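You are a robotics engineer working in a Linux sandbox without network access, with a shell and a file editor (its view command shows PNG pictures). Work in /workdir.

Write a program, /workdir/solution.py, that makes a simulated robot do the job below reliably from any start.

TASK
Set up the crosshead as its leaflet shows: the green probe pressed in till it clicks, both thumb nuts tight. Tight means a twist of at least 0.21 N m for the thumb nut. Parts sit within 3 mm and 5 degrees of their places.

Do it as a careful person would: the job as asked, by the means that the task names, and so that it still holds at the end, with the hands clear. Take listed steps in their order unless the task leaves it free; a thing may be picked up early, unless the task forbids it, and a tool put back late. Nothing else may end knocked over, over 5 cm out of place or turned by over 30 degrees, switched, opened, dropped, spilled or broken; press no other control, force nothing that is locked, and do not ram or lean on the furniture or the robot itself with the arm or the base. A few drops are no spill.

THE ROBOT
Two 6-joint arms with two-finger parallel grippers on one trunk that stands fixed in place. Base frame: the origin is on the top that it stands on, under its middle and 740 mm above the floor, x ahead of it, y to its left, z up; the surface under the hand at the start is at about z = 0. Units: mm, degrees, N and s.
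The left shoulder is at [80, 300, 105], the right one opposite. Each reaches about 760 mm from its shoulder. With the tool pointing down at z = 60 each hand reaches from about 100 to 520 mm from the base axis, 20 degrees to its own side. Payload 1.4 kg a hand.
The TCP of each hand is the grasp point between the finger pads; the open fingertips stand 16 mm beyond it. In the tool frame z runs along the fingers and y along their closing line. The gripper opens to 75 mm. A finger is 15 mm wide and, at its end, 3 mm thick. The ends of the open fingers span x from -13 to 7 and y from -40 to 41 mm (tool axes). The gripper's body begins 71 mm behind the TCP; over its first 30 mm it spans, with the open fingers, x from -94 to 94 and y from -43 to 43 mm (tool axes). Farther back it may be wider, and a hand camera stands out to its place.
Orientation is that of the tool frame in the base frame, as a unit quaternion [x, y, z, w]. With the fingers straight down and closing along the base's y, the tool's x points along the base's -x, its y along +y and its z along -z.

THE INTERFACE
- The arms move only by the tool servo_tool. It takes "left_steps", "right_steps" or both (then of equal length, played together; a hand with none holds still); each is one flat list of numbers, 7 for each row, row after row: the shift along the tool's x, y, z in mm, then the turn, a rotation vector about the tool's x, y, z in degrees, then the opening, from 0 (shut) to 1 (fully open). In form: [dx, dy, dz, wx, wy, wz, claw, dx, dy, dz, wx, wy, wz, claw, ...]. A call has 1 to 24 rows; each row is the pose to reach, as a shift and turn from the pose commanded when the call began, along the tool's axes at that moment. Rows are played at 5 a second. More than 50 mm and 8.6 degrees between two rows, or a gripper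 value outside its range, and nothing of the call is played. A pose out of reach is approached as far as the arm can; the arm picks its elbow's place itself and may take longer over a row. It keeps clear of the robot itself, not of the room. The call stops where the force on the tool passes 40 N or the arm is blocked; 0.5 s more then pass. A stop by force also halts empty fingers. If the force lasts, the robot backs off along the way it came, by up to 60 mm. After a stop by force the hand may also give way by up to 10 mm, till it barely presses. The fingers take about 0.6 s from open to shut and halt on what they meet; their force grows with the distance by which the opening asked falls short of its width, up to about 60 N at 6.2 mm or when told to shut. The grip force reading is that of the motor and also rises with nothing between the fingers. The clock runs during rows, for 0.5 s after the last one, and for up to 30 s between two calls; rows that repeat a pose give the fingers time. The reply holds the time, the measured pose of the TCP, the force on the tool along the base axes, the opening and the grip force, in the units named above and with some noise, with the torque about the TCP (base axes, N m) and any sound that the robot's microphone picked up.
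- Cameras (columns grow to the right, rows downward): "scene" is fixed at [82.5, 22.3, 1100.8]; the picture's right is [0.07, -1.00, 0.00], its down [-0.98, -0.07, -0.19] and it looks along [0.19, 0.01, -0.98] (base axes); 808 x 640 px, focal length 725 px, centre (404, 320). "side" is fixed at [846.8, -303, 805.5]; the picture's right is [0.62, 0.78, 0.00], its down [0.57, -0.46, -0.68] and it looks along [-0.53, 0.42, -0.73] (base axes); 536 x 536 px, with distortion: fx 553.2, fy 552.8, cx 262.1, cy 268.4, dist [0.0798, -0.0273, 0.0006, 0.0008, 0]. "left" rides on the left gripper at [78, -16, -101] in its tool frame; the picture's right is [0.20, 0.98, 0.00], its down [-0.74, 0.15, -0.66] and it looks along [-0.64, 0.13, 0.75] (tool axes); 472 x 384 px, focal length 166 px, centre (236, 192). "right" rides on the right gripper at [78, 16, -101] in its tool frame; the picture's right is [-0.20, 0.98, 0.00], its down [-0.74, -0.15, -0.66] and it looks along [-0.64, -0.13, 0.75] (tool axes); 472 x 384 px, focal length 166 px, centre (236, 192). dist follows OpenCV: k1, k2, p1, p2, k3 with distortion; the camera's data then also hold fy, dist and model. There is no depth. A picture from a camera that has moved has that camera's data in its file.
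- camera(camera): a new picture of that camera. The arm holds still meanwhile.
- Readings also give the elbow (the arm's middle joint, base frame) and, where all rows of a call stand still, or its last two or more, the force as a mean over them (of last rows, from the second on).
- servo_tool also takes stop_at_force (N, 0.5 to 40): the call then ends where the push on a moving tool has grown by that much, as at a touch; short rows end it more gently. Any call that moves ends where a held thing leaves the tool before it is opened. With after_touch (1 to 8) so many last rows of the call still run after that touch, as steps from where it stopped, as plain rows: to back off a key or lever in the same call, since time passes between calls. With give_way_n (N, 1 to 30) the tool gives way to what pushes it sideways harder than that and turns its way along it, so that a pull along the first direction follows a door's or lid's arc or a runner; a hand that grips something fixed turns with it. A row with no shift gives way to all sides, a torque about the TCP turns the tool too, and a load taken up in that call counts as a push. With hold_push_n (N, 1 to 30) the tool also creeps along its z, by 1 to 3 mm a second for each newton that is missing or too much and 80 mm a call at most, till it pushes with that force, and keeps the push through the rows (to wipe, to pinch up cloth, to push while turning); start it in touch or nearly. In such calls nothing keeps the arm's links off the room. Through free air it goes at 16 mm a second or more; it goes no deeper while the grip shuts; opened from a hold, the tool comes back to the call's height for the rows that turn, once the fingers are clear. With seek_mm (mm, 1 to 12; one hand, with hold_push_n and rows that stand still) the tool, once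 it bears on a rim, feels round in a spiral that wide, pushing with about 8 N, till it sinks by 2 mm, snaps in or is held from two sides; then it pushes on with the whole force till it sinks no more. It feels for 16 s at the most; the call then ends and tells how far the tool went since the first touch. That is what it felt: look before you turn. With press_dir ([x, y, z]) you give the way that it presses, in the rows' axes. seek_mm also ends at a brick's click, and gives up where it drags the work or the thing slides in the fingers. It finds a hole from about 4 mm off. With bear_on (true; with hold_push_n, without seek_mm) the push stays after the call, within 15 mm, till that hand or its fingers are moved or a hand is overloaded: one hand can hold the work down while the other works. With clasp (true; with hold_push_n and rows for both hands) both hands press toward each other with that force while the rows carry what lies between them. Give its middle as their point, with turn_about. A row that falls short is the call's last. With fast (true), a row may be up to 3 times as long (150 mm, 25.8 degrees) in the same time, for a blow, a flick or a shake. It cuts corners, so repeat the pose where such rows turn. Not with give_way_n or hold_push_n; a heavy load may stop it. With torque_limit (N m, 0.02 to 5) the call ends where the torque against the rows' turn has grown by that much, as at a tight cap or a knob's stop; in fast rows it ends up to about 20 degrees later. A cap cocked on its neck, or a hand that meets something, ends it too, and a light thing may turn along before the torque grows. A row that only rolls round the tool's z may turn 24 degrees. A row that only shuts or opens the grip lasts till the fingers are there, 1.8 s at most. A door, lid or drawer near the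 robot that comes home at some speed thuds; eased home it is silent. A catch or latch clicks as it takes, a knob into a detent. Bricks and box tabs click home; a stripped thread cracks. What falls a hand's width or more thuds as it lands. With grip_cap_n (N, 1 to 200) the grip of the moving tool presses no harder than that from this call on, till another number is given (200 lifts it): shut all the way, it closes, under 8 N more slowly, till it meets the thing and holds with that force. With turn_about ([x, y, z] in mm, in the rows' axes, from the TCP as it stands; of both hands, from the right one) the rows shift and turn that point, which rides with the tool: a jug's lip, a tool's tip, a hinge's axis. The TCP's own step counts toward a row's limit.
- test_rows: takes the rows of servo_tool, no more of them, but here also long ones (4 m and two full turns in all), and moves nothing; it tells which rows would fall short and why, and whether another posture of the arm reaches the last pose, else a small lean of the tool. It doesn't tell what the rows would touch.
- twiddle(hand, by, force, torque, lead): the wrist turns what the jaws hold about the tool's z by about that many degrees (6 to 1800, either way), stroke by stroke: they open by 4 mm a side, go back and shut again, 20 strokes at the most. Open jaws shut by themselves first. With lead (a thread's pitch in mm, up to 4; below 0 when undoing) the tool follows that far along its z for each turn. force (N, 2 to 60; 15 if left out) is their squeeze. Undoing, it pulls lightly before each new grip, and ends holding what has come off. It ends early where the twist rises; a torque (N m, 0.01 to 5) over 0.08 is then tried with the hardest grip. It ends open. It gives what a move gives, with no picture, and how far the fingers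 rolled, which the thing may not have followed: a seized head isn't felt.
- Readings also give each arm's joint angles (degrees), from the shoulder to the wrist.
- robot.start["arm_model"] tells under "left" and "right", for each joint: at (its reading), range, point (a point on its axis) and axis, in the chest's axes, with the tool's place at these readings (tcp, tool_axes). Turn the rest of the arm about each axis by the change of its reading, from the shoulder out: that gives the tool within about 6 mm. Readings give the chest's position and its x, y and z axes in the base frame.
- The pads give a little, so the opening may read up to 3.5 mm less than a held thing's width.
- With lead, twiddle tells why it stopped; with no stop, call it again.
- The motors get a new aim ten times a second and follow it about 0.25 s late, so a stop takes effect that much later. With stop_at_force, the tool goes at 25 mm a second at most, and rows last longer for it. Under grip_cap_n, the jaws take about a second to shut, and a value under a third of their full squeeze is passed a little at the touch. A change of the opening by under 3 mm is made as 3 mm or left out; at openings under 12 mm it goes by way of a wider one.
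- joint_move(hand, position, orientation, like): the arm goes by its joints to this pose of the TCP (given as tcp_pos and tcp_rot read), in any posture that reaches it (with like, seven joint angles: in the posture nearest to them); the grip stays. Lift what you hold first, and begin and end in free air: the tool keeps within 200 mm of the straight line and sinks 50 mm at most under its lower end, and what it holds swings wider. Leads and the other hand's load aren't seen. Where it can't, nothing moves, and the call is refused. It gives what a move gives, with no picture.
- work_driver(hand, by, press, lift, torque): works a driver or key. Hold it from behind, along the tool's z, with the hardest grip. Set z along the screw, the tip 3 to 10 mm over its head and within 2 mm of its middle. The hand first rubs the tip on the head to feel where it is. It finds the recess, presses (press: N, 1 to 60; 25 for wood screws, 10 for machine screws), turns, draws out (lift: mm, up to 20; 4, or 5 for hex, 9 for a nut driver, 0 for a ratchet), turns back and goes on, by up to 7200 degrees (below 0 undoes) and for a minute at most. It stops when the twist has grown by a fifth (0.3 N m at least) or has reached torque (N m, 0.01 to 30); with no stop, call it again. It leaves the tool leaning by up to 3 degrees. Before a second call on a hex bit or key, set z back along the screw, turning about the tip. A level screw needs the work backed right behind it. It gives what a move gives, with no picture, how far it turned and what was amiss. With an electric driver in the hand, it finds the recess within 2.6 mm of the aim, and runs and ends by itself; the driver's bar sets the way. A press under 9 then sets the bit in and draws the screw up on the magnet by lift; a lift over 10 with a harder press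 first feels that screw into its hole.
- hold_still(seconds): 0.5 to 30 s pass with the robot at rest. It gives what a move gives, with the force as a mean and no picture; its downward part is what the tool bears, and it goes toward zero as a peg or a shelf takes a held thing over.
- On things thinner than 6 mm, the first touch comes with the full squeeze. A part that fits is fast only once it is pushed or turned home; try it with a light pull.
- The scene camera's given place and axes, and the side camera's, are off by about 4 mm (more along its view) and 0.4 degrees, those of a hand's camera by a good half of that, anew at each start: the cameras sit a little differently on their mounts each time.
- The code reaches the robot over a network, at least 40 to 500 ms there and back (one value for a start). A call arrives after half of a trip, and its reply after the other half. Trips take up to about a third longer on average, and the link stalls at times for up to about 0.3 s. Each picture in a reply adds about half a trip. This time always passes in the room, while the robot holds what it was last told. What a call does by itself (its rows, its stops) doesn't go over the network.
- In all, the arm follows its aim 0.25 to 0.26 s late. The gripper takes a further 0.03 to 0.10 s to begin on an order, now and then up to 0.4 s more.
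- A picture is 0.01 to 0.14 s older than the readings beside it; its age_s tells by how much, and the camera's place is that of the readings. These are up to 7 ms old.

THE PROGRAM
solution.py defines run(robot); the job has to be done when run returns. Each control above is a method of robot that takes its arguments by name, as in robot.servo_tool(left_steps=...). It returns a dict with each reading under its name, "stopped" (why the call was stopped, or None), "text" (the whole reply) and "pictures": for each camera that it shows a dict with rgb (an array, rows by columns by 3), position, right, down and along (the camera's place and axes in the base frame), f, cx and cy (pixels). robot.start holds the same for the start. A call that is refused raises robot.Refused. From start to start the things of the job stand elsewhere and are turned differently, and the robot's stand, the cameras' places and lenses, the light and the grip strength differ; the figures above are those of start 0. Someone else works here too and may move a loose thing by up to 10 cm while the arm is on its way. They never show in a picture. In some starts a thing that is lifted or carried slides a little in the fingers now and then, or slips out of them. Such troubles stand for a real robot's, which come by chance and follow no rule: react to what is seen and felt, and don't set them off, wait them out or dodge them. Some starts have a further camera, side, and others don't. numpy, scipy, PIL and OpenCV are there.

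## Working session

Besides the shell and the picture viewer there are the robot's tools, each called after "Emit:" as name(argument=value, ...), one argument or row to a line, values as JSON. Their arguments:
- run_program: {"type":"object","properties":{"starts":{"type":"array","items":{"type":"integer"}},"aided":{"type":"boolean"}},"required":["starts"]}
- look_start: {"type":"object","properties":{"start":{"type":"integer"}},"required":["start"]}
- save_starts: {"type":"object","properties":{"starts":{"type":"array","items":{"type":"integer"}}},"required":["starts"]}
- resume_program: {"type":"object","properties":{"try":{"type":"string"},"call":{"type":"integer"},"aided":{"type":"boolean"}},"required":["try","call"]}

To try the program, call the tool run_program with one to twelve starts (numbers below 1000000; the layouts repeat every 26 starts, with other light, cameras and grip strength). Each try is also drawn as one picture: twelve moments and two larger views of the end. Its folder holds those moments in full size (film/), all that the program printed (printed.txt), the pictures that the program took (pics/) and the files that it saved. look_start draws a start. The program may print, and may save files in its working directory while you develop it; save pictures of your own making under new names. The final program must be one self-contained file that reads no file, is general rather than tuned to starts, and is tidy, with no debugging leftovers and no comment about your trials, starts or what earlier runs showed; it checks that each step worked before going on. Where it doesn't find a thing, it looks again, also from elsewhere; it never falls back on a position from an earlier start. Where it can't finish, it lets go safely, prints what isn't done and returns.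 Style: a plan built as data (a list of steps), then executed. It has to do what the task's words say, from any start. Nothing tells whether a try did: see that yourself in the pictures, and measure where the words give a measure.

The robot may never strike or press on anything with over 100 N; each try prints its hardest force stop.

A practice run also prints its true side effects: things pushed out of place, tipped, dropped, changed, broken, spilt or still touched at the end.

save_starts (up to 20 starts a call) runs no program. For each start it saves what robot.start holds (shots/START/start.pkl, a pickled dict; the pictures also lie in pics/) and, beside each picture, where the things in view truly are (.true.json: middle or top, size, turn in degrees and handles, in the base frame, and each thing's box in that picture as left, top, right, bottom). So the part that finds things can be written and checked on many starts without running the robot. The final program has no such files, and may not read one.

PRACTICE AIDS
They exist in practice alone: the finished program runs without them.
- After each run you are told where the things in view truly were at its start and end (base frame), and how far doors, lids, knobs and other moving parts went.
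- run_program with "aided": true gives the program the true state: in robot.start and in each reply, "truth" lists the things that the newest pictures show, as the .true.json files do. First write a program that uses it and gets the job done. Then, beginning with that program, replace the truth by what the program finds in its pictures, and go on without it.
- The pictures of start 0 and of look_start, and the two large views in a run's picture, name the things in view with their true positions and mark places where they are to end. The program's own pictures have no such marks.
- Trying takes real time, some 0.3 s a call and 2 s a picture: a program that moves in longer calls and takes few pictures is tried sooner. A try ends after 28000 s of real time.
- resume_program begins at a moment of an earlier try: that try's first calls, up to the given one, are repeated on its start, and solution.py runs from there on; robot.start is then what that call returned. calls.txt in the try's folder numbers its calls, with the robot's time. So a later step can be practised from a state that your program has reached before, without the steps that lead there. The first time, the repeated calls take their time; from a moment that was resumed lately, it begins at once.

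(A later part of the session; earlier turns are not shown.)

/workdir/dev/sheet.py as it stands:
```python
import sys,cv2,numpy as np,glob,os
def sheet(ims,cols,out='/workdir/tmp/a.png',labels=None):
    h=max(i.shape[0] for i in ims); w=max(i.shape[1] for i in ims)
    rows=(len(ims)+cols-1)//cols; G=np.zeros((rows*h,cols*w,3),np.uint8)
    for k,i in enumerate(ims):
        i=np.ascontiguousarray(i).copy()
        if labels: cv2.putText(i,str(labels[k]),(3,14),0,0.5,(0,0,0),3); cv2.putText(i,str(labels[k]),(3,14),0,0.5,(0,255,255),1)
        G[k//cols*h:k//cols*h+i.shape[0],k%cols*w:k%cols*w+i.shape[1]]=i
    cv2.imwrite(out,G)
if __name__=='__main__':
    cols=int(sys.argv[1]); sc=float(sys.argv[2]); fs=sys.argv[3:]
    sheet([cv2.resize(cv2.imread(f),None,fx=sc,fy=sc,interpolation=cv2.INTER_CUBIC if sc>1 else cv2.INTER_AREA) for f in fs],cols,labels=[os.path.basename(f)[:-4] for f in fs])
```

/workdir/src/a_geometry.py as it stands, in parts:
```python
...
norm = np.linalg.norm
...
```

```bash
cd /workdir; cat src/c_sight.py; ls runs | tail -60; ls runs/069_start279 2>/dev/null | head -40; cat dev/t96.py
```

```text
# ---------------------------------------------------------------- pictures


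def sample(image, uv, mode=cv2.INTER_LINEAR):
    """The image's values at an array of pixel positions."""
    shape = uv.shape[:-1]
    uv = uv.reshape(-1, 2).astype(np.float32)
    grid = np.resize(uv, (len(uv) // 1024 + 1, 1024, 2))
    values = cv2.remap(image, grid, None, mode, borderMode=cv2.BORDER_REPLICATE)
    return values.reshape((-1,) + image.shape[2:])[:len(uv)].reshape(shape + image.shape[2:])


def camera_pose(picture):
    u, _, v = np.linalg.svd(np.array([picture[k] for k in ("right", "down", "along")], float).T)
    return pose(u @ v, picture["position"])


class View:
    """A picture, the best known pose of its camera, and the solids that hide part of it."""

    def __init__(self, picture, T, hiders=()):
        self.T, self.hiders = T, list(hiders)
        self.focal = np.array([picture["f"], picture.get("fy", picture["f"])])
        self.centre = np.array([picture["cx"], picture["cy"]]) - 0.5
        rgb = np.asarray(picture["rgb"], np.float32)
        if picture.get("dist") is not None:
            K = np.array([[self.focal[0], 0, self.centre[0]], [0, self.focal[1], self.centre[1]], [0, 0, 1]])
            rgb = cv2.undistort(rgb, K, np.array(picture["dist"], float))
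        self.rgb = cv2.GaussianBlur(rgb, (0, 0), 0.6)
        r, g, b = np.moveaxis(self.rgb, -1, 0)
        self.tones = np.dstack([(r + g + b) / 3, 1.3 * (r - g), 0.6 * (r + g) - 1.2 * b])
        self.size = np.array(rgb.shape[1::-1])

    def pixels(self, points):
        """Pixel positions of points of the camera's frame."""
        return self.centre + self.focal * points[..., :2] / np.maximum(points[..., 2:], 1)

    def project(self, points):
        return self.pixels(carry(inverse(self.T), points))

    def inside(self, uv, border=3):
        return ((uv > border) & (uv < self.size - 1 - border)).all(-1)

    def on_level(self, uv, z):
        """Where the rays through pixels meet a level plane."""
        rays = np.concatenate([(uv - self.centre) / self.focal, np.ones_like(uv[..., :1])], -1) @ self.T[:3, :3].T
        return self.T[:3, 3] + rays * (z - self.T[2, 3]) / np.minimum(rays[..., 2:], -1e-3)

    def hidden(self, points, solids, margin):
        """Which points of the base frame lie behind one of the solids, given as (shape, pose)."""
        eye = self.T[:3, 3]
        rays, length = unit(eye - points), norm(eye - points, axis=1)
        found = np.zeros(len(points), bool)
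        for shape, T in solids:
            middle, reach = carry(T, shape.middle), shape.reach + max(margin, 0)
            along = ((middle - points) * rays).sum(1)
            near = (norm(middle - points - along[:, None] * rays, axis=1) < reach) & (along > -reach) & ~found
            if near.any():
                s = along[near, None] + np.arange(-reach, reach, 2.0)
                d = shape.distance(carry(inverse(T), points[near, None] + s[..., None] * rays[near, None]))
                found[near] = ((d < np.minimum(margin, s / 3 - 0.7)) & (s > 0) & (s < length[near, None] - 20)).any(1)
        return found


@dataclass
class Fit:
    """Where a shape and its pivot were seen, and how well its edges agreed with the picture."""

    T: np.ndarray
    pivot: np.ndarray
    agreement: float
    count: int
    information: np.ndarray


class Outline:
    """The edges of a shape that a view should show if the shape stood near a pose."""

    def __init__(self, view, shape, T, others=()):
        points, tangents, contrasts = shape.edges(carry(inverse(T), view.T[:3, 3]))
        placed = carry(T, points)
        seen = view.inside(view.project(placed)) & ~view.hidden(placed, [(shape, T)], -0.3)
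        seen &= ~view.hidden(placed, [*view.hiders, *others], 1.5)
        self.view, self.points, self.tangents, self.contrasts = view, points[seen], tangents[seen], contrasts[seen]

    def at(self, T):
        """Pixel positions and normals of the edges, for one pose of the shape or many."""
        M = inverse(self.view.T) @ T
        R = np.swapaxes(M[..., :3, :3], -1, -2)
        points = self.points @ R + M[..., None, :3, 3]
        uv = self.view.pixels(points)
        along = unit(self.view.pixels(points + 0.1 * self.tangents @ R) - uv)
        return uv, np.stack([-along[..., 1], along[..., 0]], -1)

    def strength(self, step):
        """Edge strength of steps in tone across the edges (first axis: the edges)."""
        contrast = self.contrasts.reshape((-1,) + (1,) * (step.ndim - 2))
        return np.where(contrast == 0, norm(step, axis=-1), contrast * step[..., 0])

    def scores(self, poses, blur):
        """How well each pose lays the edges on steps of the picture, from 0 to 1."""
        tones = cv2.GaussianBlur(self.view.tones, (0, 0), blur)
        uv, normal = (np.swapaxes(a, 0, 1) for a in self.at(poses))
        along = normal[..., ::-1] * (1, -1)
        across, beside = (sample(tones, uv + blur * d) - sample(tones, uv - blur * d) for d in (normal, along))
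        return np.tanh(np.maximum(self.strength(across) - norm(beside, axis=-1), 0) / 18).mean(0)

    def measure(self, T, reach):
        """For each edge point the offset of the nearest clear step, and whether there is one."""
        uv, normal = self.at(T)
        s = np.arange(-reach - 1, reach + 1.01, 0.5)
        tones = sample(self.view.tones, uv[:, None] + normal[:, None] * s[:, None], cv2.INTER_CUBIC)
        g, s = self.strength(tones[:, 2:] - tones[:, :-2]), s[2:-2]
        before, peak, after = g[:, :-2], g[:, 1:-1], g[:, 2:]
        merit = np.where((peak >= before) & (peak > after), np.minimum(peak, 12 + 0.3 * peak), 0)
        i, k = np.arange(len(g)), (merit * np.exp(-(s / reach) ** 2)).argmax(1)
        before, peak, after = before[i, k], peak[i, k], after[i, k]
        offset = s[k] + 0.25 * np.clip((before - after) / np.minimum(before - 2 * peak + after, -1e-6), -1, 1)
        return uv + normal * offset[:, None], normal, np.where(merit[i, k] > 4, np.minimum(peak / 15, 1), 0)


def fit_shape(view, shape, T, spread, pivot=None, start=None, others=(), reaches=(3, 2, 1.5, 1.5)):
    """Fits a shape's edges to a view.

    The shape is expected at T, give or take `spread` along and about the axes of `pivot`.
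    """
    pivot = T if pivot is None else pivot
    tail, spread = inverse(pivot) @ T, np.maximum(spread, 1e-3)
    x = np.zeros(6) if start is None else untwist(inverse(pivot) @ start @ inverse(tail))
    outline = Outline(view, shape, pivot @ twist(x) @ tail, others)
    if len(outline.points) < 12:
        return Fit(T, pivot, 0.0, 0, np.zeros((6, 6)))
    for reach in reaches:
        target, normal, weight = outline.measure(pivot @ twist(x) @ tail, reach)
        for scale in (reach / 2, reach / 3, reach / 4):
            poses = np.array([pivot @ twist(x + d) @ tail for d in np.vstack([np.zeros(6), 0.01 * np.eye(6)])])
            errors = ((outline.at(poses)[0] - target) * normal).sum(-1)
            error, J = errors[0], (errors[1:] - errors[0]).T / 0.01
            w = weight / (1 + (error / scale) ** 2) ** 2
            information = J.T @ (w[:, None] * J)
            x = x - np.linalg.solve(information + np.diag(spread ** -2.0), J.T @ (w * error) + x / spread ** 2)
    agreement = float(np.mean(np.sqrt(weight) * (np.abs(error) < 0.7)))
    return Fit(pivot @ twist(x) @ tail, pivot @ twist(x), agreement, len(error), information)


def shifts(T, span, step, yaws=(0,), plane=np.eye(4)):
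    """Poses round T, shifted along the x and y axes of a plane."""
    offsets = np.arange(-span, span + 0.1, step)
    turns = pose(about(2, np.array(yaws, float)) @ T[:3, :3], T[:3, 3])
    return (pose(p=lattice(offsets, offsets, [0]) @ plane[:3, :3].T)[:, None] @ turns).reshape(-1, 4, 4)


def search_shape(view, shape, T, spread, guesses, blur=1.2, tries=3, **options):
    """Fits a shape from the best few of many guessed poses."""
    outline = Outline(view, shape, T, options.get("others", ()))
    if len(outline.points) < 12:
        return Fit(T, T, 0.0, 0, np.zeros((6, 6)))
    scores, middles = outline.scores(guesses, blur), view.project(guesses[:, :3, 3])
    fits = []
    for _ in range(tries):
        best = scores.argmax()
        fits.append(fit_shape(view, shape, T, spread, start=guesses[best], **options))
        scores[norm(middles - middles[best], axis=1) < 2.5 * blur] = -1
    return max(fits, key=lambda f: f.agreement * min(1, f.count / (0.7 * len(outline.points))))
060_start229
060_start230
060_start231
060_start232
060_start233
060_start234
060_start235
060_start236
061_start225
062_start229
063_start225
064_start225
065_start237
065_start238
065_start239
065_start240
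065_start241
065_start242
065_start243
065_start244
065_start245
065_start246
065_start247
065_start248
066_start249
066_start250
066_start251
066_start252
066_start253
066_start254
066_start255
066_start256
066_start257
066_start258
066_start259
066_start260
067_start227
067_start253
068_start136
068_start149
068_start162
068_start175
068_start188
068_start201
068_start214
068_start227
068_start240
068_start253
069_start261
069_start262
069_start263
069_start264
069_start265
069_start266
069_start267
069_start268
069_start269
069_start273
069_start274
069_start279
calls.txt
film.png
printed.txt
solution.py
from lib import *
job=loadstate('060_start227',23)
nut=job.loose('nut')[0]; arm=job.arms[1]; arm.failures=[]; job.arms[0].failures=[]
u=unit((nut.place-arm.chain.base)*(1,1,0))
for r in range(690,726,3):
    nut.T=pose(p=arm.chain.base*(1,1,0)+r*u); t=time.time()
    h=job.choose([nut])
    print(r,h and (h.arm.side,round(h.cost,1),round(np.degrees(np.arctan2(h.grip[0,2],-h.grip[2,2])),1),carry(h.grip,TIP*UP),round(h.take[2,1],2),'cam',carry(holding(h.take,h.grip),(74,16*h.arm.chain.sign,-105))[2].round(1),h.arm.posture(holding(h.take,h.grip))),round(time.time()-t,1))
```

View /workdir/runs/069_start279/film.png

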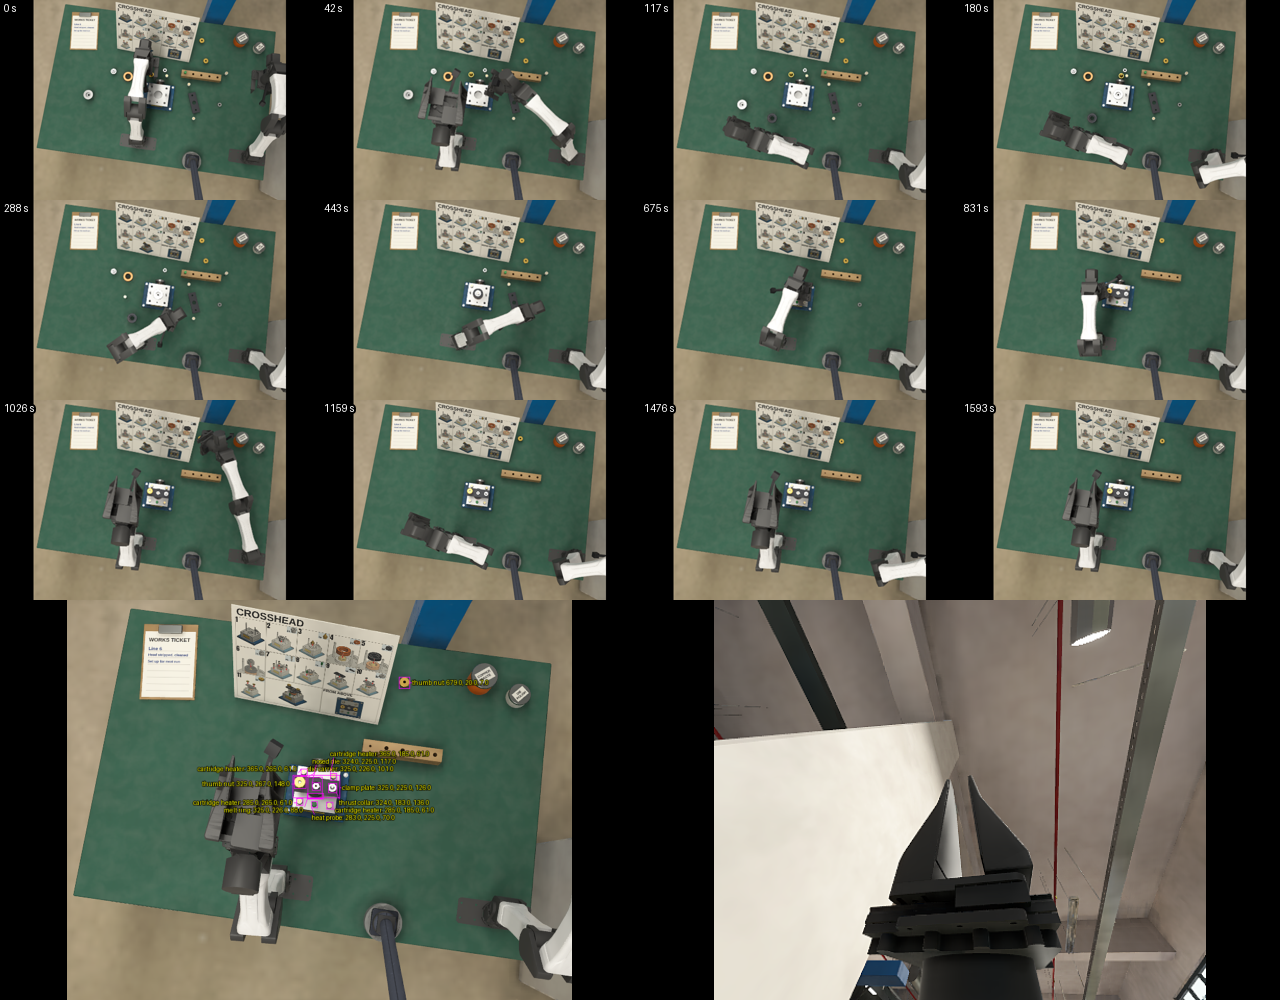

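```bash
cd /workdir; cat runs/069_start279/printed.txt | cut -c1-400; tail -130 runs/069_start279/calls.txt | cut -c1-170 | head -70; cat dev/lib.py | head -60
```

```text
Stopped: the right arm does not reach there. Not done: fit the nut, run the nut down, tighten the nut, tighten the nut, tighten the nut, clear the hands.
751 1158.7 s servo_tool
752 1158.8 s camera
753 1166.9 s servo_tool
754 1172.4 s servo_tool
755 1173.9 s servo_tool
756 1174.1 s camera
757 1177.3 s servo_tool
758 1177.4 s camera
759 1178.7 s hold_still
760 1178.8 s camera
761 1180.1 s hold_still
762 1180.2 s camera
763 1181.4 s hold_still
764 1197.3 s servo_tool
765 1197.5 s camera
766 1198.7 s servo_tool
767 1200.5 s servo_tool
768 1206.2 s servo_tool
769 1207.6 s servo_tool
770 1212.7 s servo_tool
771 1212.9 s camera
772 1220.8 s servo_tool
773 1226.3 s servo_tool
774 1227.9 s servo_tool
775 1228.1 s camera
776 1231.2 s servo_tool
777 1231.4 s camera
778 1247.7 s servo_tool
779 1247.8 s camera
780 1251.8 s servo_tool
781 1252.9 s servo_tool
782 1254.6 s servo_tool
783 1255.4 s joint_move
784 1260.9 s servo_tool
785 1263.4 s servo_tool
786 1268.5 s servo_tool
787 1268.6 s camera
788 1276.7 s servo_tool
789 1282.2 s servo_tool
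790 1283.8 s servo_tool
791 1284.0 s camera
792 1287.2 s servo_tool
793 1287.3 s camera
794 1313.7 s servo_tool
795 1313.8 s camera
796 1316.9 s servo_tool
797 1317.0 s camera
798 1319.6 s servo_tool
799 1320.7 s servo_tool
800 1321.8 s servo_tool
801 1322.9 s servo_tool
802 1324.5 s servo_tool
803 1325.4 s joint_move
804 1331.0 s servo_tool
805 1333.5 s servo_tool
806 1334.4 s joint_move
807 1339.5 s servo_tool
808 1339.7 s camera
809 1348.2 s servo_tool
810 1353.8 s servo_tool
811 1354.8 s servo_tool
812 1355.0 s camera
813 1358.1 s servo_tool
814 1358.3 s camera
815 1378.9 s servo_tool
816 1379.1 s camera
817 1383.3 s servo_tool
818 1384.4 s servo_tool
819 1386.2 s servo_tool
820 1387.1 s joint_move
import glob as _g, sys as _s
_s.path.insert(0,'/workdir/dev')
for _f in sorted(_g.glob('/workdir/src/*.py')): exec(compile(open(_f).read(),_f,'exec'))
def dbg(*a): pass
def dbg_fit(*a): pass
import pickle, json, os, glob, time
from sheet import sheet
from x1 import truth, start, loadlog, loadpics
np.set_printoptions(precision=2,suppress=True,linewidth=200)
def overlay(view,items,centre=None,half=40,k=5):
    """items: (shape,T,colour)"""
    c=view.project(carry(items[0][1],UP*items[0][0].height/2)) if centre is None else centre
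    M=np.array([[k,0,k*(half-c[0])],[0,k,k*(half-c[1])]],float)
    im=cv2.warpAffine((255*(np.clip(view.rgb,0,255)/255)**.75).astype(np.uint8)[:,:,::-1].copy(),M,(int(2*half*k),int(2*half*k)),flags=cv2.INTER_CUBIC)
    for sh,T,col in items:
        o=Outline(view,sh,T,[(a,b) for a,b,_ in items if b is not T])
        if len(o.points):
            for p in o.at(T)[0]@M[:,:2].T+M[:,2]: cv2.circle(im,tuple(np.round(p*4).astype(int)),5,col,-1,cv2.LINE_AA,2)
    return im
def loadstate(run,k,s=None):
    import re
    s=int(re.search(r'start(\d+)',run).group(1)) if s is None else s
    import types
    class R: pass
    try: R.start=start(s)
    except Exception: R.start=None
    R.Refused=Exception
    R.test_rows=staticmethod(lambda **k:{'text':''})
    d=dict(SHAPES,BLOCK=BLOCK,RACK=RACK,POST=POST,LEAFLET=LEAFLET,ARM_BASE=ARM_BASE,robot=R,reply=R.start,table=None)
    G=globals()
    class U(pickle.Unpickler):
        def persistent_load(s,k): return d[k]
        def find_class(s,m,n): return G[n] if n in G and n in('Job','Arm','Thing','Chain','Sighting','Seat','Shape','Hold','Step') else super().find_class(m,n)
    return U(open(f'/workdir/runs/{run}/state_{k}.pkl','rb')).load()[0]
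def picture_of(run,f,_c={}):
    if run not in _c:
        _c[run]=[(fn,json.load(open(fn))) for fn in sorted(glob.glob(run+'/pics/*[t].json')) if 'true' not in fn]
    c=[(fn,P) for fn,P in _c[run] if norm(np.array(P['position'])-f['given'])<1e-3]
    if not c: return None
    fn,P=c[0]; P=dict(P,rgb=cv2.imread(fn[:-4]+'png')[:,:,::-1].copy())
    return View(P,f['cam'],[(Jaws(f['width']),f['tool'])])
def angle(a, b): return float(np.degrees(np.arctan2(norm(np.cross(a, b)), a @ b)))
def with_table(job,run,k=1):
    f=sorted(glob.glob('/workdir/runs/%s/pics/*_scene.png'%run))[k]
    P=json.load(open(f[:-3]+'json')); P['rgb']=cv2.imread(f)[:,:,::-1].copy()
    view,maps=job.overview(P); job.table=(view,maps['table'].copy()); job.first_view=view
```

```bash
cd /workdir; cp src_068_rejected/*.py src/; cat dev/ed.py; cat dev/lg.sh; grep -n "sighted\|NUTS\|RESULT\|TROUBLE\|hold \|shut\|GRIP" runs/068_start175/log.txt | cut -c1-220 | head -80
```

```text
class Ed:
    def __init__(s,n):
        import glob; s.p=glob.glob('/workdir/src/%s*.py'%n)[0]; s.s=open(s.p).read()
    def rep(s,a,b):
        assert s.s.count(a)==1,(s.s.count(a),a); s.s=s.s.replace(a,b); return s
    def cut(s,a,b,new=''):
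        """replace from a up to (not including) b"""
        i=s.s.index(a); j=s.s.index(b,i+1) if b else len(s.s); old=s.s[i:j]; s.s=s.s[:i]+new+s.s[j:]; return old
    def save(s): open(s.p,'w').write(s.s)
#!/bin/bash
# lg.sh [run] : compact log
r=${1:-$(ls -d /workdir/runs/*|tail -1)}; [ -d "$r" ] || r=$(ls -d /workdir/runs/$1*|tail -1)
grep -v -E " (found|calibrated) |stops so far|^left_|^right_|changed by as much" $r/log.txt | sed -E 's/ +/ /g; s/\[ /[/g; s/Step\(kind=//' | cut -c1-${W:-220}
59:38 t110 NUTS ([697.0, 24.0], 694) ([580.0, -13.0], 594)
60:38 t110 hold nut right 8.56 tilt 30 [1.51 0.   8.25] 30 bank 0.00
64:42 t123 sighted nut [572.77 -11.87  -0.28] [572.47 -11.88  -0.01] 1.00
68:44 t126 TROUBLE the nut is not where it was seen
88:66 t201 NUTS ([568.0, -71.0], 558) ([685.0, 24.0], 683)
89:66 t201 hold nut right 3.79 tilt 25 [0.81 0.   7.82] 0 bank 0.00
92:68 t205 sighted nut [566.   -68.63   1.31] [567.36 -69.22   0.01] 0.98
95:70 t208 sighted nut [566.21 -69.49   0.98] [567.45 -69.63   0.03] 0.97
97:75 t215 shut 26.90 56.40 [ 0.88  0.21 -0.19  0.2   0.09 -0.18] [0.26 0.38 0.05]
99:77 t217 GRIP [-1.19  0.04  0.31  0.17  0.25 -0.17]
103:87 t234 NUTS ([685.0, 24.0], 683)
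104:87 t234 hold nut right 16.95 tilt 50 [4.66 0.   9.71] 15 bank 0.17
107:89 t241 sighted nut [688.33  24.81  -0.16] [687.92  24.83   0.01] 0.87
111:91 t246 sighted nut [696.62  27.9   -0.25] [695.8   27.62   0.01] 0.79
112:91 t246 TROUBLE the right arm does not reach there
133:116 t336 NUTS ([689.0, 23.0], 688)
134:116 t336 hold nut right 21.08 tilt 53 [ 4.03  0.   11.86] 40 bank 0.00
137:118 t342 sighted nut [688.32  24.14  -3.55] [681.99  22.15  -0.02] 0.67
140:120 t344 sighted nut [690.23  24.62  -2.08] [681.82  20.34  -0.04] 0.61
142:127 t354 shut 0.00 43.10 [-5.67 -1.06 -2.48  0.19 -0.49 -0.08] [-0.25  0.05 -0.23]
143:127 t354 TROUBLE the fingers missed the nut
164:152 t444 NUTS ([692.0, 30.0], 687)
165:152 t444 hold nut right 26.57 tilt 53 [5.03 0.   9.86] 15 bank 0.17
169:157 t462 sighted nut [692.2   29.85  -2.41] [687.87  28.54  -0.01] 0.78
172:159 t465 sighted nut [690.17  30.6   -2.15] [683.94  29.61  -0.04] 0.54
174:165 t473 shut 0.00 38.80 [-4.21 -0.21 -0.73 -0.24 -0.49  0.23] [-4.05 -2.02 -0.31]
175:165 t473 TROUBLE the fingers missed the nut
196:190 t561 NUTS ([718.0, 39.0], 708)
212:194 t597 sighted nut [715.81  42.27  -2.17] [715.17  39.31  -0.02] 0.94
215:196 t600 sighted nut [716.96  38.43  -2.01] [717.16  34.09  -0.01] 0.90
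240:228 t703 NUTS ([711.0, 41.0], 701)
255:230 t728 sighted nut [710.31  44.46  -1.22] [709.9   42.77  -0.01] 0.95
258:232 t733 sighted nut [714.06  42.56  -0.39] [714.1   41.62  -0.  ] 0.81
283:264 t836 NUTS ([688.0, 45.0], 678)
298:266 t864 sighted nut [690.64  42.85  -0.94] [689.57  42.8   -0.01] 0.95
301:268 t867 sighted nut [691.73  49.31   1.93] [695.63  48.97   0.02] 0.97
303:272 t874 TROUBLE the right hand was held back
326:299 t962 NUTS ([700.0, 47.0], 688)
327:299 t962 RESULT None
```

```bash
cd /workdir; python - <<'E'
import glob,re,numpy as np
rows=[]
for f in sorted(glob.glob('runs/0[5-6]*/log.txt')):
    last=None
    for l in open(f):
        m=re.search(r'locate (\w+) agree ([\d.]+)',l)
        if m: last=max(float(m.group(2)), last or 0) ; continue
        m=re.search(r'sighted (\w+) \[(.*?)\] \[(.*?)\] ([\d.]+)',l)
        if m and last:
            a=np.array(m.group(2).split(),float); b=np.array(m.group(3).split(),float)
            rows.append((f,m.group(1),last,float(m.group(4)),a[2]-b[2],np.linalg.norm((a-b)[:2])))
        last=None
print(len(rows))
r=np.array([x[2:] for x in rows])
ratio=r[:,1]/r[:,0]
for t in (.5,.6,.7,.8,.9): print(t,(ratio<t).sum())
for x,q in zip(rows,ratio):
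    if q<.8: print(x[0][5:17],x[1],'%.2f %.2f dz %.1f dxy %.1f'%x[2:])
E
```

```text
1214
0.5 2
0.6 2
0.7 9
0.8 44
0.9 130
050_start202 die 0.85 0.62 dz 4.0 dxy 2.7
050_start202 probe 0.99 0.73 dz -13.1 dxy 14.4
050_start202 probe 0.98 0.65 dz -5.6 dxy 6.7
050_start202 plate 0.78 0.60 dz -4.5 dxy 4.4
050_start207 sleeve 0.93 0.74 dz -3.3 dxy 1.0
050_start208 probe 0.96 0.74 dz -8.5 dxy 10.3
050_start209 heater 0.90 0.67 dz -5.9 dxy 1.6
050_start209 heater 0.60 0.00 dz -2.2 dxy 13.8
050_start209 plate 0.83 0.62 dz -0.8 dxy 0.5
050_start210 die 0.92 0.69 dz 7.1 dxy 5.3
050_start212 sleeve 0.84 0.65 dz -4.4 dxy 1.2
051_start106 die 0.88 0.70 dz 6.2 dxy 4.5
051_start148 probe 0.96 0.68 dz -4.3 dxy 5.0
051_start148 nut 0.73 0.48 dz -3.8 dxy 2.7
052_start1/l nut 0.62 0.47 dz -6.6 dxy 1.6
052_start9/l nut 0.65 0.45 dz -7.5 dxy 2.5
052_start9/l die 0.73 0.58 dz -3.8 dxy 1.2
053_start4/l carrier 1.00 0.68 dz 3.7 dxy 0.6
053_start4/l die 0.70 0.52 dz -2.7 dxy 1.0
054_start9/l die 1.00 0.79 dz -3.8 dxy 0.1
054_start9/l die 0.87 0.68 dz -7.6 dxy 0.4
054_start9/l die 0.71 0.53 dz -2.5 dxy 0.4
055_start148 nut 0.96 0.76 dz -1.7 dxy 3.5
057_start222 sleeve 0.91 0.58 dz -4.6 dxy 1.0
060_start225 sleeve 0.84 0.60 dz 4.1 dxy 0.4
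060_start225 sleeve 0.82 0.65 dz 4.1 dxy 0.9
060_start225 sleeve 0.79 0.58 dz 3.0 dxy 0.8
060_start225 sleeve 0.61 0.44 dz -4.0 dxy 4.0
060_start225 sleeve 0.80 0.63 dz 3.0 dxy 0.3
060_start229 probe 0.97 0.70 dz -7.4 dxy 4.2
060_start232 probe 0.97 0.77 dz -8.7 dxy 6.7
060_start232 probe 0.93 0.67 dz -6.1 dxy 8.6
060_start232 plate 0.96 0.68 dz -1.8 dxy 1.6
060_start234 sleeve 0.90 0.67 dz -3.7 dxy 0.9
060_start235 die 0.58 0.46 dz -6.9 dxy 1.9
060_start235 heater 0.98 0.00 dz -1.3 dxy 12.9
060_start236 die 0.81 0.64 dz 6.5 dxy 4.9
060_start236 probe 0.88 0.70 dz -3.9 dxy 5.2
064_start225 sleeve 0.80 0.61 dz 4.3 dxy 0.4
068_start175 nut 0.91 0.67 dz -3.5 dxy 6.6
068_start175 nut 0.95 0.61 dz -2.0 dxy 9.4
068_start175 nut 0.79 0.54 dz -2.1 dxy 6.3
068_start188 nut 0.63 0.49 dz 0.3 dxy 0.6
068_start188 nut 0.79 0.58 dz 1.0 dxy 3.0
```

```bash
cd /workdir; grep -n "LEAFLET\b\|\"nut\"\|RACK =" src/b_shapes.py src/f_survey.py | cut -c1-260; grep -n -A12 "^def clearance\|^def distance" src/*.py | cut -c1-200; grep -n -A12 "^class Hold" src/*.py; ls runs/060_start227 runs/067_start253 | grep -v jpg | head -60; grep -v -E " (found|calibrated|swept|option) " runs/068_start175/log.txt | sed -n '60,200p' | cut -c1-200
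```

```text
src/b_shapes.py:122:    "nut": turned_shape([(0, 4, 8, 8), (4, 14, 15, 15)], [(-1, 15, 4)], [(5.5, 14), (13.7, 14.5), (14.5, 3.9)],
src/b_shapes.py:128:    "heater": (84.5,), "probe": (90,), "plate": (), "collar": (90,), "nut": (90, 180)}
src/b_shapes.py:133:    "nut": turned_shape([(0, 4, 8, 8), (4, 5.6, 8, 14.9), (5.6, 14, 15, 15)], [(-1, 15, 4)], [(5.6, 14.9)],
src/b_shapes.py:136:RACK = Shape(boxes=[(0, 0, 0, 46, 20, 108)])
src/b_shapes.py:139:LEAFLET = Shape(boxes=[(2, 0, 0, 328, 2, 210), (70, 0, 0, 220, 70, 200)])
src/f_survey.py:72:    Look("nut", [("warm", circles(14, 7, 12), 1), ("face", circles(14, 7, 11), 1), ("hole", circles(14, 1), 1),
src/b_shapes.py:178:def distance(points, things):
src/b_shapes.py-179-    return np.min([thing.shape.distance(carry(inverse(thing.T), points)) for thing in things], 0)
src/b_shapes.py-180-
src/b_shapes.py-181-
src/b_shapes.py:182:def clearance(spheres, things):
src/b_shapes.py-183-    """For each set of spheres (x, y, z, r) the least gap to the table and the things, 40 at most."""
src/b_shapes.py-184-    centres, radii = spheres[..., :3].reshape(-1, 3), spheres[..., 3].ravel()
src/b_shapes.py-185-    gap = np.minimum(centres[:, 2] - radii, 40)
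src/b_shapes.py-186-    for thing in things:
src/b_shapes.py-187-        near = norm(centres - carry(thing.T, thing.shape.middle), axis=1) < thing.shape.reach + radii + 40
src/b_shapes.py-188-        gap[near] = np.minimum(gap[near], thing.shape.distance(carry(inverse(thing.T), centres[near])) - radii[near])
src/b_shapes.py-189-    return gap.reshape(spheres.shape[:-1]).min(-1)
src/h_work.py:27:class Hold:
src/h_work.py-28-    """A way to move a part: the arm, the tool's pose in the part's frame, and the part's stance at either end."""
src/h_work.py-29-
src/h_work.py-30-    cost: float
src/h_work.py-31-    arm: Arm
src/h_work.py-32-    thing: Thing
src/h_work.py-33-    grip: np.ndarray
src/h_work.py-34-    take: np.ndarray
src/h_work.py-35-    put: np.ndarray = None
src/h_work.py-36-
src/h_work.py-37-
src/h_work.py-38-class Insertion:
src/h_work.py-39-    """Brings a held part over its seat, finds the way in by light touches, and pushes it home."""
runs/060_start227:
calls.txt
film.png
fits.pkl
log.txt
printed.txt
solution.py
state_0.pkl
state_1.pkl
state_10.pkl
state_11.pkl
state_12.pkl
state_13.pkl
state_14.pkl
state_15.pkl
state_16.pkl
state_17.pkl
state_18.pkl
state_19.pkl
state_2.pkl
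state_20.pkl
state_21.pkl
state_22.pkl
state_23.pkl
state_24.pkl
state_25.pkl
state_26.pkl
state_27.pkl
state_28.pkl
state_3.pkl
state_4.pkl
state_5.pkl
state_6.pkl
state_7.pkl
state_8.pkl
state_9.pkl

runs/067_start253:
calls.txt
film.png
fits.pkl
log.txt
printed.txt
solution.py
state_0.pkl
state_1.pkl
state_2.pkl
state_3.pkl
state_4.pkl
118 t342 #23 locate nut agree 0.91 n 64
118 t342 sighted nut [688.32  24.14  -3.55] [681.99  22.15  -0.02] 0.67
120 t344 #24 locate nut agree 0.95 n 80
120 t344 sighted nut [690.23  24.62  -2.08] [681.82  20.34  -0.04] 0.61
126 t352 at grasp [ 0.69 -0.46  0.24  0.15  0.07  0.07] [-3.4 -1.5  0.2]
127 t354 shut 0.00 43.10 [-5.67 -1.06 -2.48  0.19 -0.49 -0.08] [-0.25  0.05 -0.23]
127 t354 TROUBLE the fingers missed the nut
143 t420 examined nut (0.95, [692.0, 30.0, 0.0], 0) (0.49, [691.0, 13.0, 15.0], 113) (0.72, [700.0, 34.0, 14.0], 0)
145 t424 examined nut (0.89, [693.0, 30.0, 0.0], 0) (0.48, [693.0, 33.0, 15.0], -161) (0.72, [706.0, 31.0, 14.0], 0)
150 t440 examined nut (0.98, [188.0, 182.0, 0.0], 0) (0.53, [195.0, 195.0, 15.0], -106) (0.69, [191.0, 181.0, 14.0], 0)
152 t444 examined nut (0.96, [190.0, 181.0, 0.0], 0) (0.39, [182.0, 193.0, 15.0], -58) (0.56, [193.0, 183.0, 14.0], 0)
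152 t444 NUTS ([692.0, 30.0], 687)
152 t444 hold nut right 26.57 tilt 53 [5.03 0.   9.86] 15 bank 0.17
157 t462 #25 locate nut agree 0.94 n 65
157 t462 sighted nut [692.2   29.85  -2.41] [687.87  28.54  -0.01] 0.78
159 t465 #26 locate nut agree 0.79 n 82
159 t465 sighted nut [690.17  30.6   -2.15] [683.94  29.61  -0.04] 0.54
164 t472 at grasp [-0.56 -0.69  0.46 -0.17 -0.2   0.2 ] [-0.8 -0.5  0.8]
165 t473 shut 0.00 38.80 [-4.21 -0.21 -0.73 -0.24 -0.49  0.23] [-4.05 -2.02 -0.31]
165 t473 TROUBLE the fingers missed the nut
181 t537 examined nut (0.96, [188.0, 182.0, 0.0], 0) (0.48, [191.0, 196.0, 15.0], -102) (0.67, [190.0, 181.0, 14.0], 0)
183 t541 examined nut (0.98, [190.0, 182.0, 0.0], 0) (0.48, [180.0, 192.0, 15.0], -48) (0.54, [192.0, 183.0, 14.0], 0)
188 t557 examined nut (0.89, [716.0, 43.0, 0.0], 0) (0.43, [718.0, 44.0, 15.0], -149) (0.73, [727.0, 48.0, 14.0], 0)
190 t561 examined nut (0.97, [718.0, 39.0, 0.0], 0) (0.51, [726.0, 49.0, 15.0], -131) (0.78, [724.0, 46.0, 14.0], 0)
190 t561 NUTS ([718.0, 39.0], 708)
190 t561 stroke 53.70 210
190 t561 rake right -174.30 [ 0.59  0.64 -0.5 ] [-0.46 -0.24 -0.85]
192 t595 unsteady [-1.42  2.18  0.38]
194 t597 #27 locate nut agree 0.93 n 66
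194 t597 sighted nut [715.81  42.27  -2.17] [715.17  39.31  -0.02] 0.94
196 t600 #28 locate nut agree 0.94 n 18
196 t600 sighted nut [716.96  38.43  -2.01] [717.16  34.09  -0.01] 0.90
201 t608 dragged [ 1.67 -0.53 -5.25]
202 t612 dragged [ 4.74 -3.69 -4.81]
203 t615 dragged [  0.55  -1.02 -10.2 ]
219 t678 examined nut (0.96, [188.0, 182.0, 0.0], 0) (0.5, [189.0, 195.0, 15.0], -99) (0.63, [190.0, 180.0, 14.0], 0)
221 t683 examined nut (0.98, [191.0, 182.0, 0.0], 0) (0.44, [192.0, 168.0, 15.0], 101) (0.6, [192.0, 183.0, 14.0], 0)
226 t699 examined nut (0.91, [709.0, 46.0, 0.0], 0) (0.46, [711.0, 44.0, 15.0], -169) (0.67, [720.0, 52.0, 14.0], 0)
228 t703 examined nut (0.96, [711.0, 41.0, 0.0], 0) (0.51, [718.0, 44.0, 15.0], -149) (0.82, [717.0, 48.0, 14.0], 0)
228 t703 NUTS ([711.0, 41.0], 701)
228 t703 stroke 52.66 210
228 t703 rake right -174.26 [ 0.58  0.64 -0.5 ] [-0.46 -0.25 -0.85]
230 t728 #29 locate nut agree 0.94 n 66
230 t728 sighted nut [710.31  44.46  -1.22] [709.9   42.77  -0.01] 0.95
232 t733 #30 locate nut agree 0.86 n 31
232 t733 sighted nut [714.06  42.56  -0.39] [714.1   41.62  -0.  ] 0.81
237 t742 dragged [ 0.75 -0.48 -3.74]
238 t745 dragged [ 4.25 -1.32 -1.82]
239 t748 dragged [ 4.82 -1.25 -1.52]
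255 t812 examined nut (0.93, [188.0, 182.0, 0.0], 0) (0.52, [192.0, 196.0, 15.0], -101) (0.65, [190.0, 181.0, 14.0], 0)
257 t816 examined nut (0.93, [189.0, 182.0, 0.0], 0) (0.36, [180.0, 191.0, 15.0], -32) (0.56, [192.0, 183.0, 14.0], 0)
262 t832 examined nut (0.92, [688.0, 45.0, 0.0], 0) (0.51, [698.0, 45.0, 15.0], -169) (0.6, [697.0, 50.0, 14.0], 0)
264 t836 examined nut (0.88, [688.0, 45.0, 0.0], 0) (0.52, [696.0, 44.0, 15.0], -179) (0.71, [699.0, 45.0, 14.0], 0)
264 t836 NUTS ([688.0, 45.0], 678)
264 t836 stroke 35.97 240
264 t836 rake right -96.52 [ 0.66  0.44 -0.61] [0.29 0.6  0.75]
266 t864 #31 locate nut agree 0.98 n 63
266 t864 sighted nut [690.64  42.85  -0.94] [689.57  42.8   -0.01] 0.95
268 t867 #32 locate nut agree 0.97 n 33
268 t867 sighted nut [691.73  49.31   1.93] [695.63  48.97   0.02] 0.97
272 t874 STOPPED stopped in row 1 (right hand): the force on the tool passed its limit at 40 N (the readings are from after the stop); the commanded pose is now the measured one
272 t874 TROUBLE the right hand was held back
275 t879 anchored False [25.68 69.89 24.78 27.17 81.79 65.33] [25.67 69.39 25.66 26.82 81.71 65.16]
278 t888 anchored False [  0.17 -15.05  56.9  -30.14  89.85  -0.14] [  0.08 -15.17  57.08 -30.09  89.89  -0.16]
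290 t938 examined nut (0.98, [189.0, 182.0, 0.0], 0) (0.5, [193.0, 196.0, 15.0], -103) (0.67, [191.0, 181.0, 14.0], 0)
292 t942 examined nut (0.95, [189.0, 181.0, 0.0], 0) (0.5, [178.0, 189.0, 15.0], -41) (0.62, [192.0, 183.0, 14.0], 0)
297 t958 examined nut (0.88, [696.0, 46.0, 0.0], 0) (0.59, [706.0, 55.0, 15.0], -139) (0.7, [702.0, 52.0, 14.0], 0)
299 t962 examined nut (0.95, [700.0, 47.0, 0.0], 0) (0.58, [707.0, 47.0, 15.0], -179) (0.7, [708.0, 48.0, 14.0], 0)
299 t962 NUTS ([700.0, 47.0], 688)
299 t962 RESULT None
302 t970 END real 923
```

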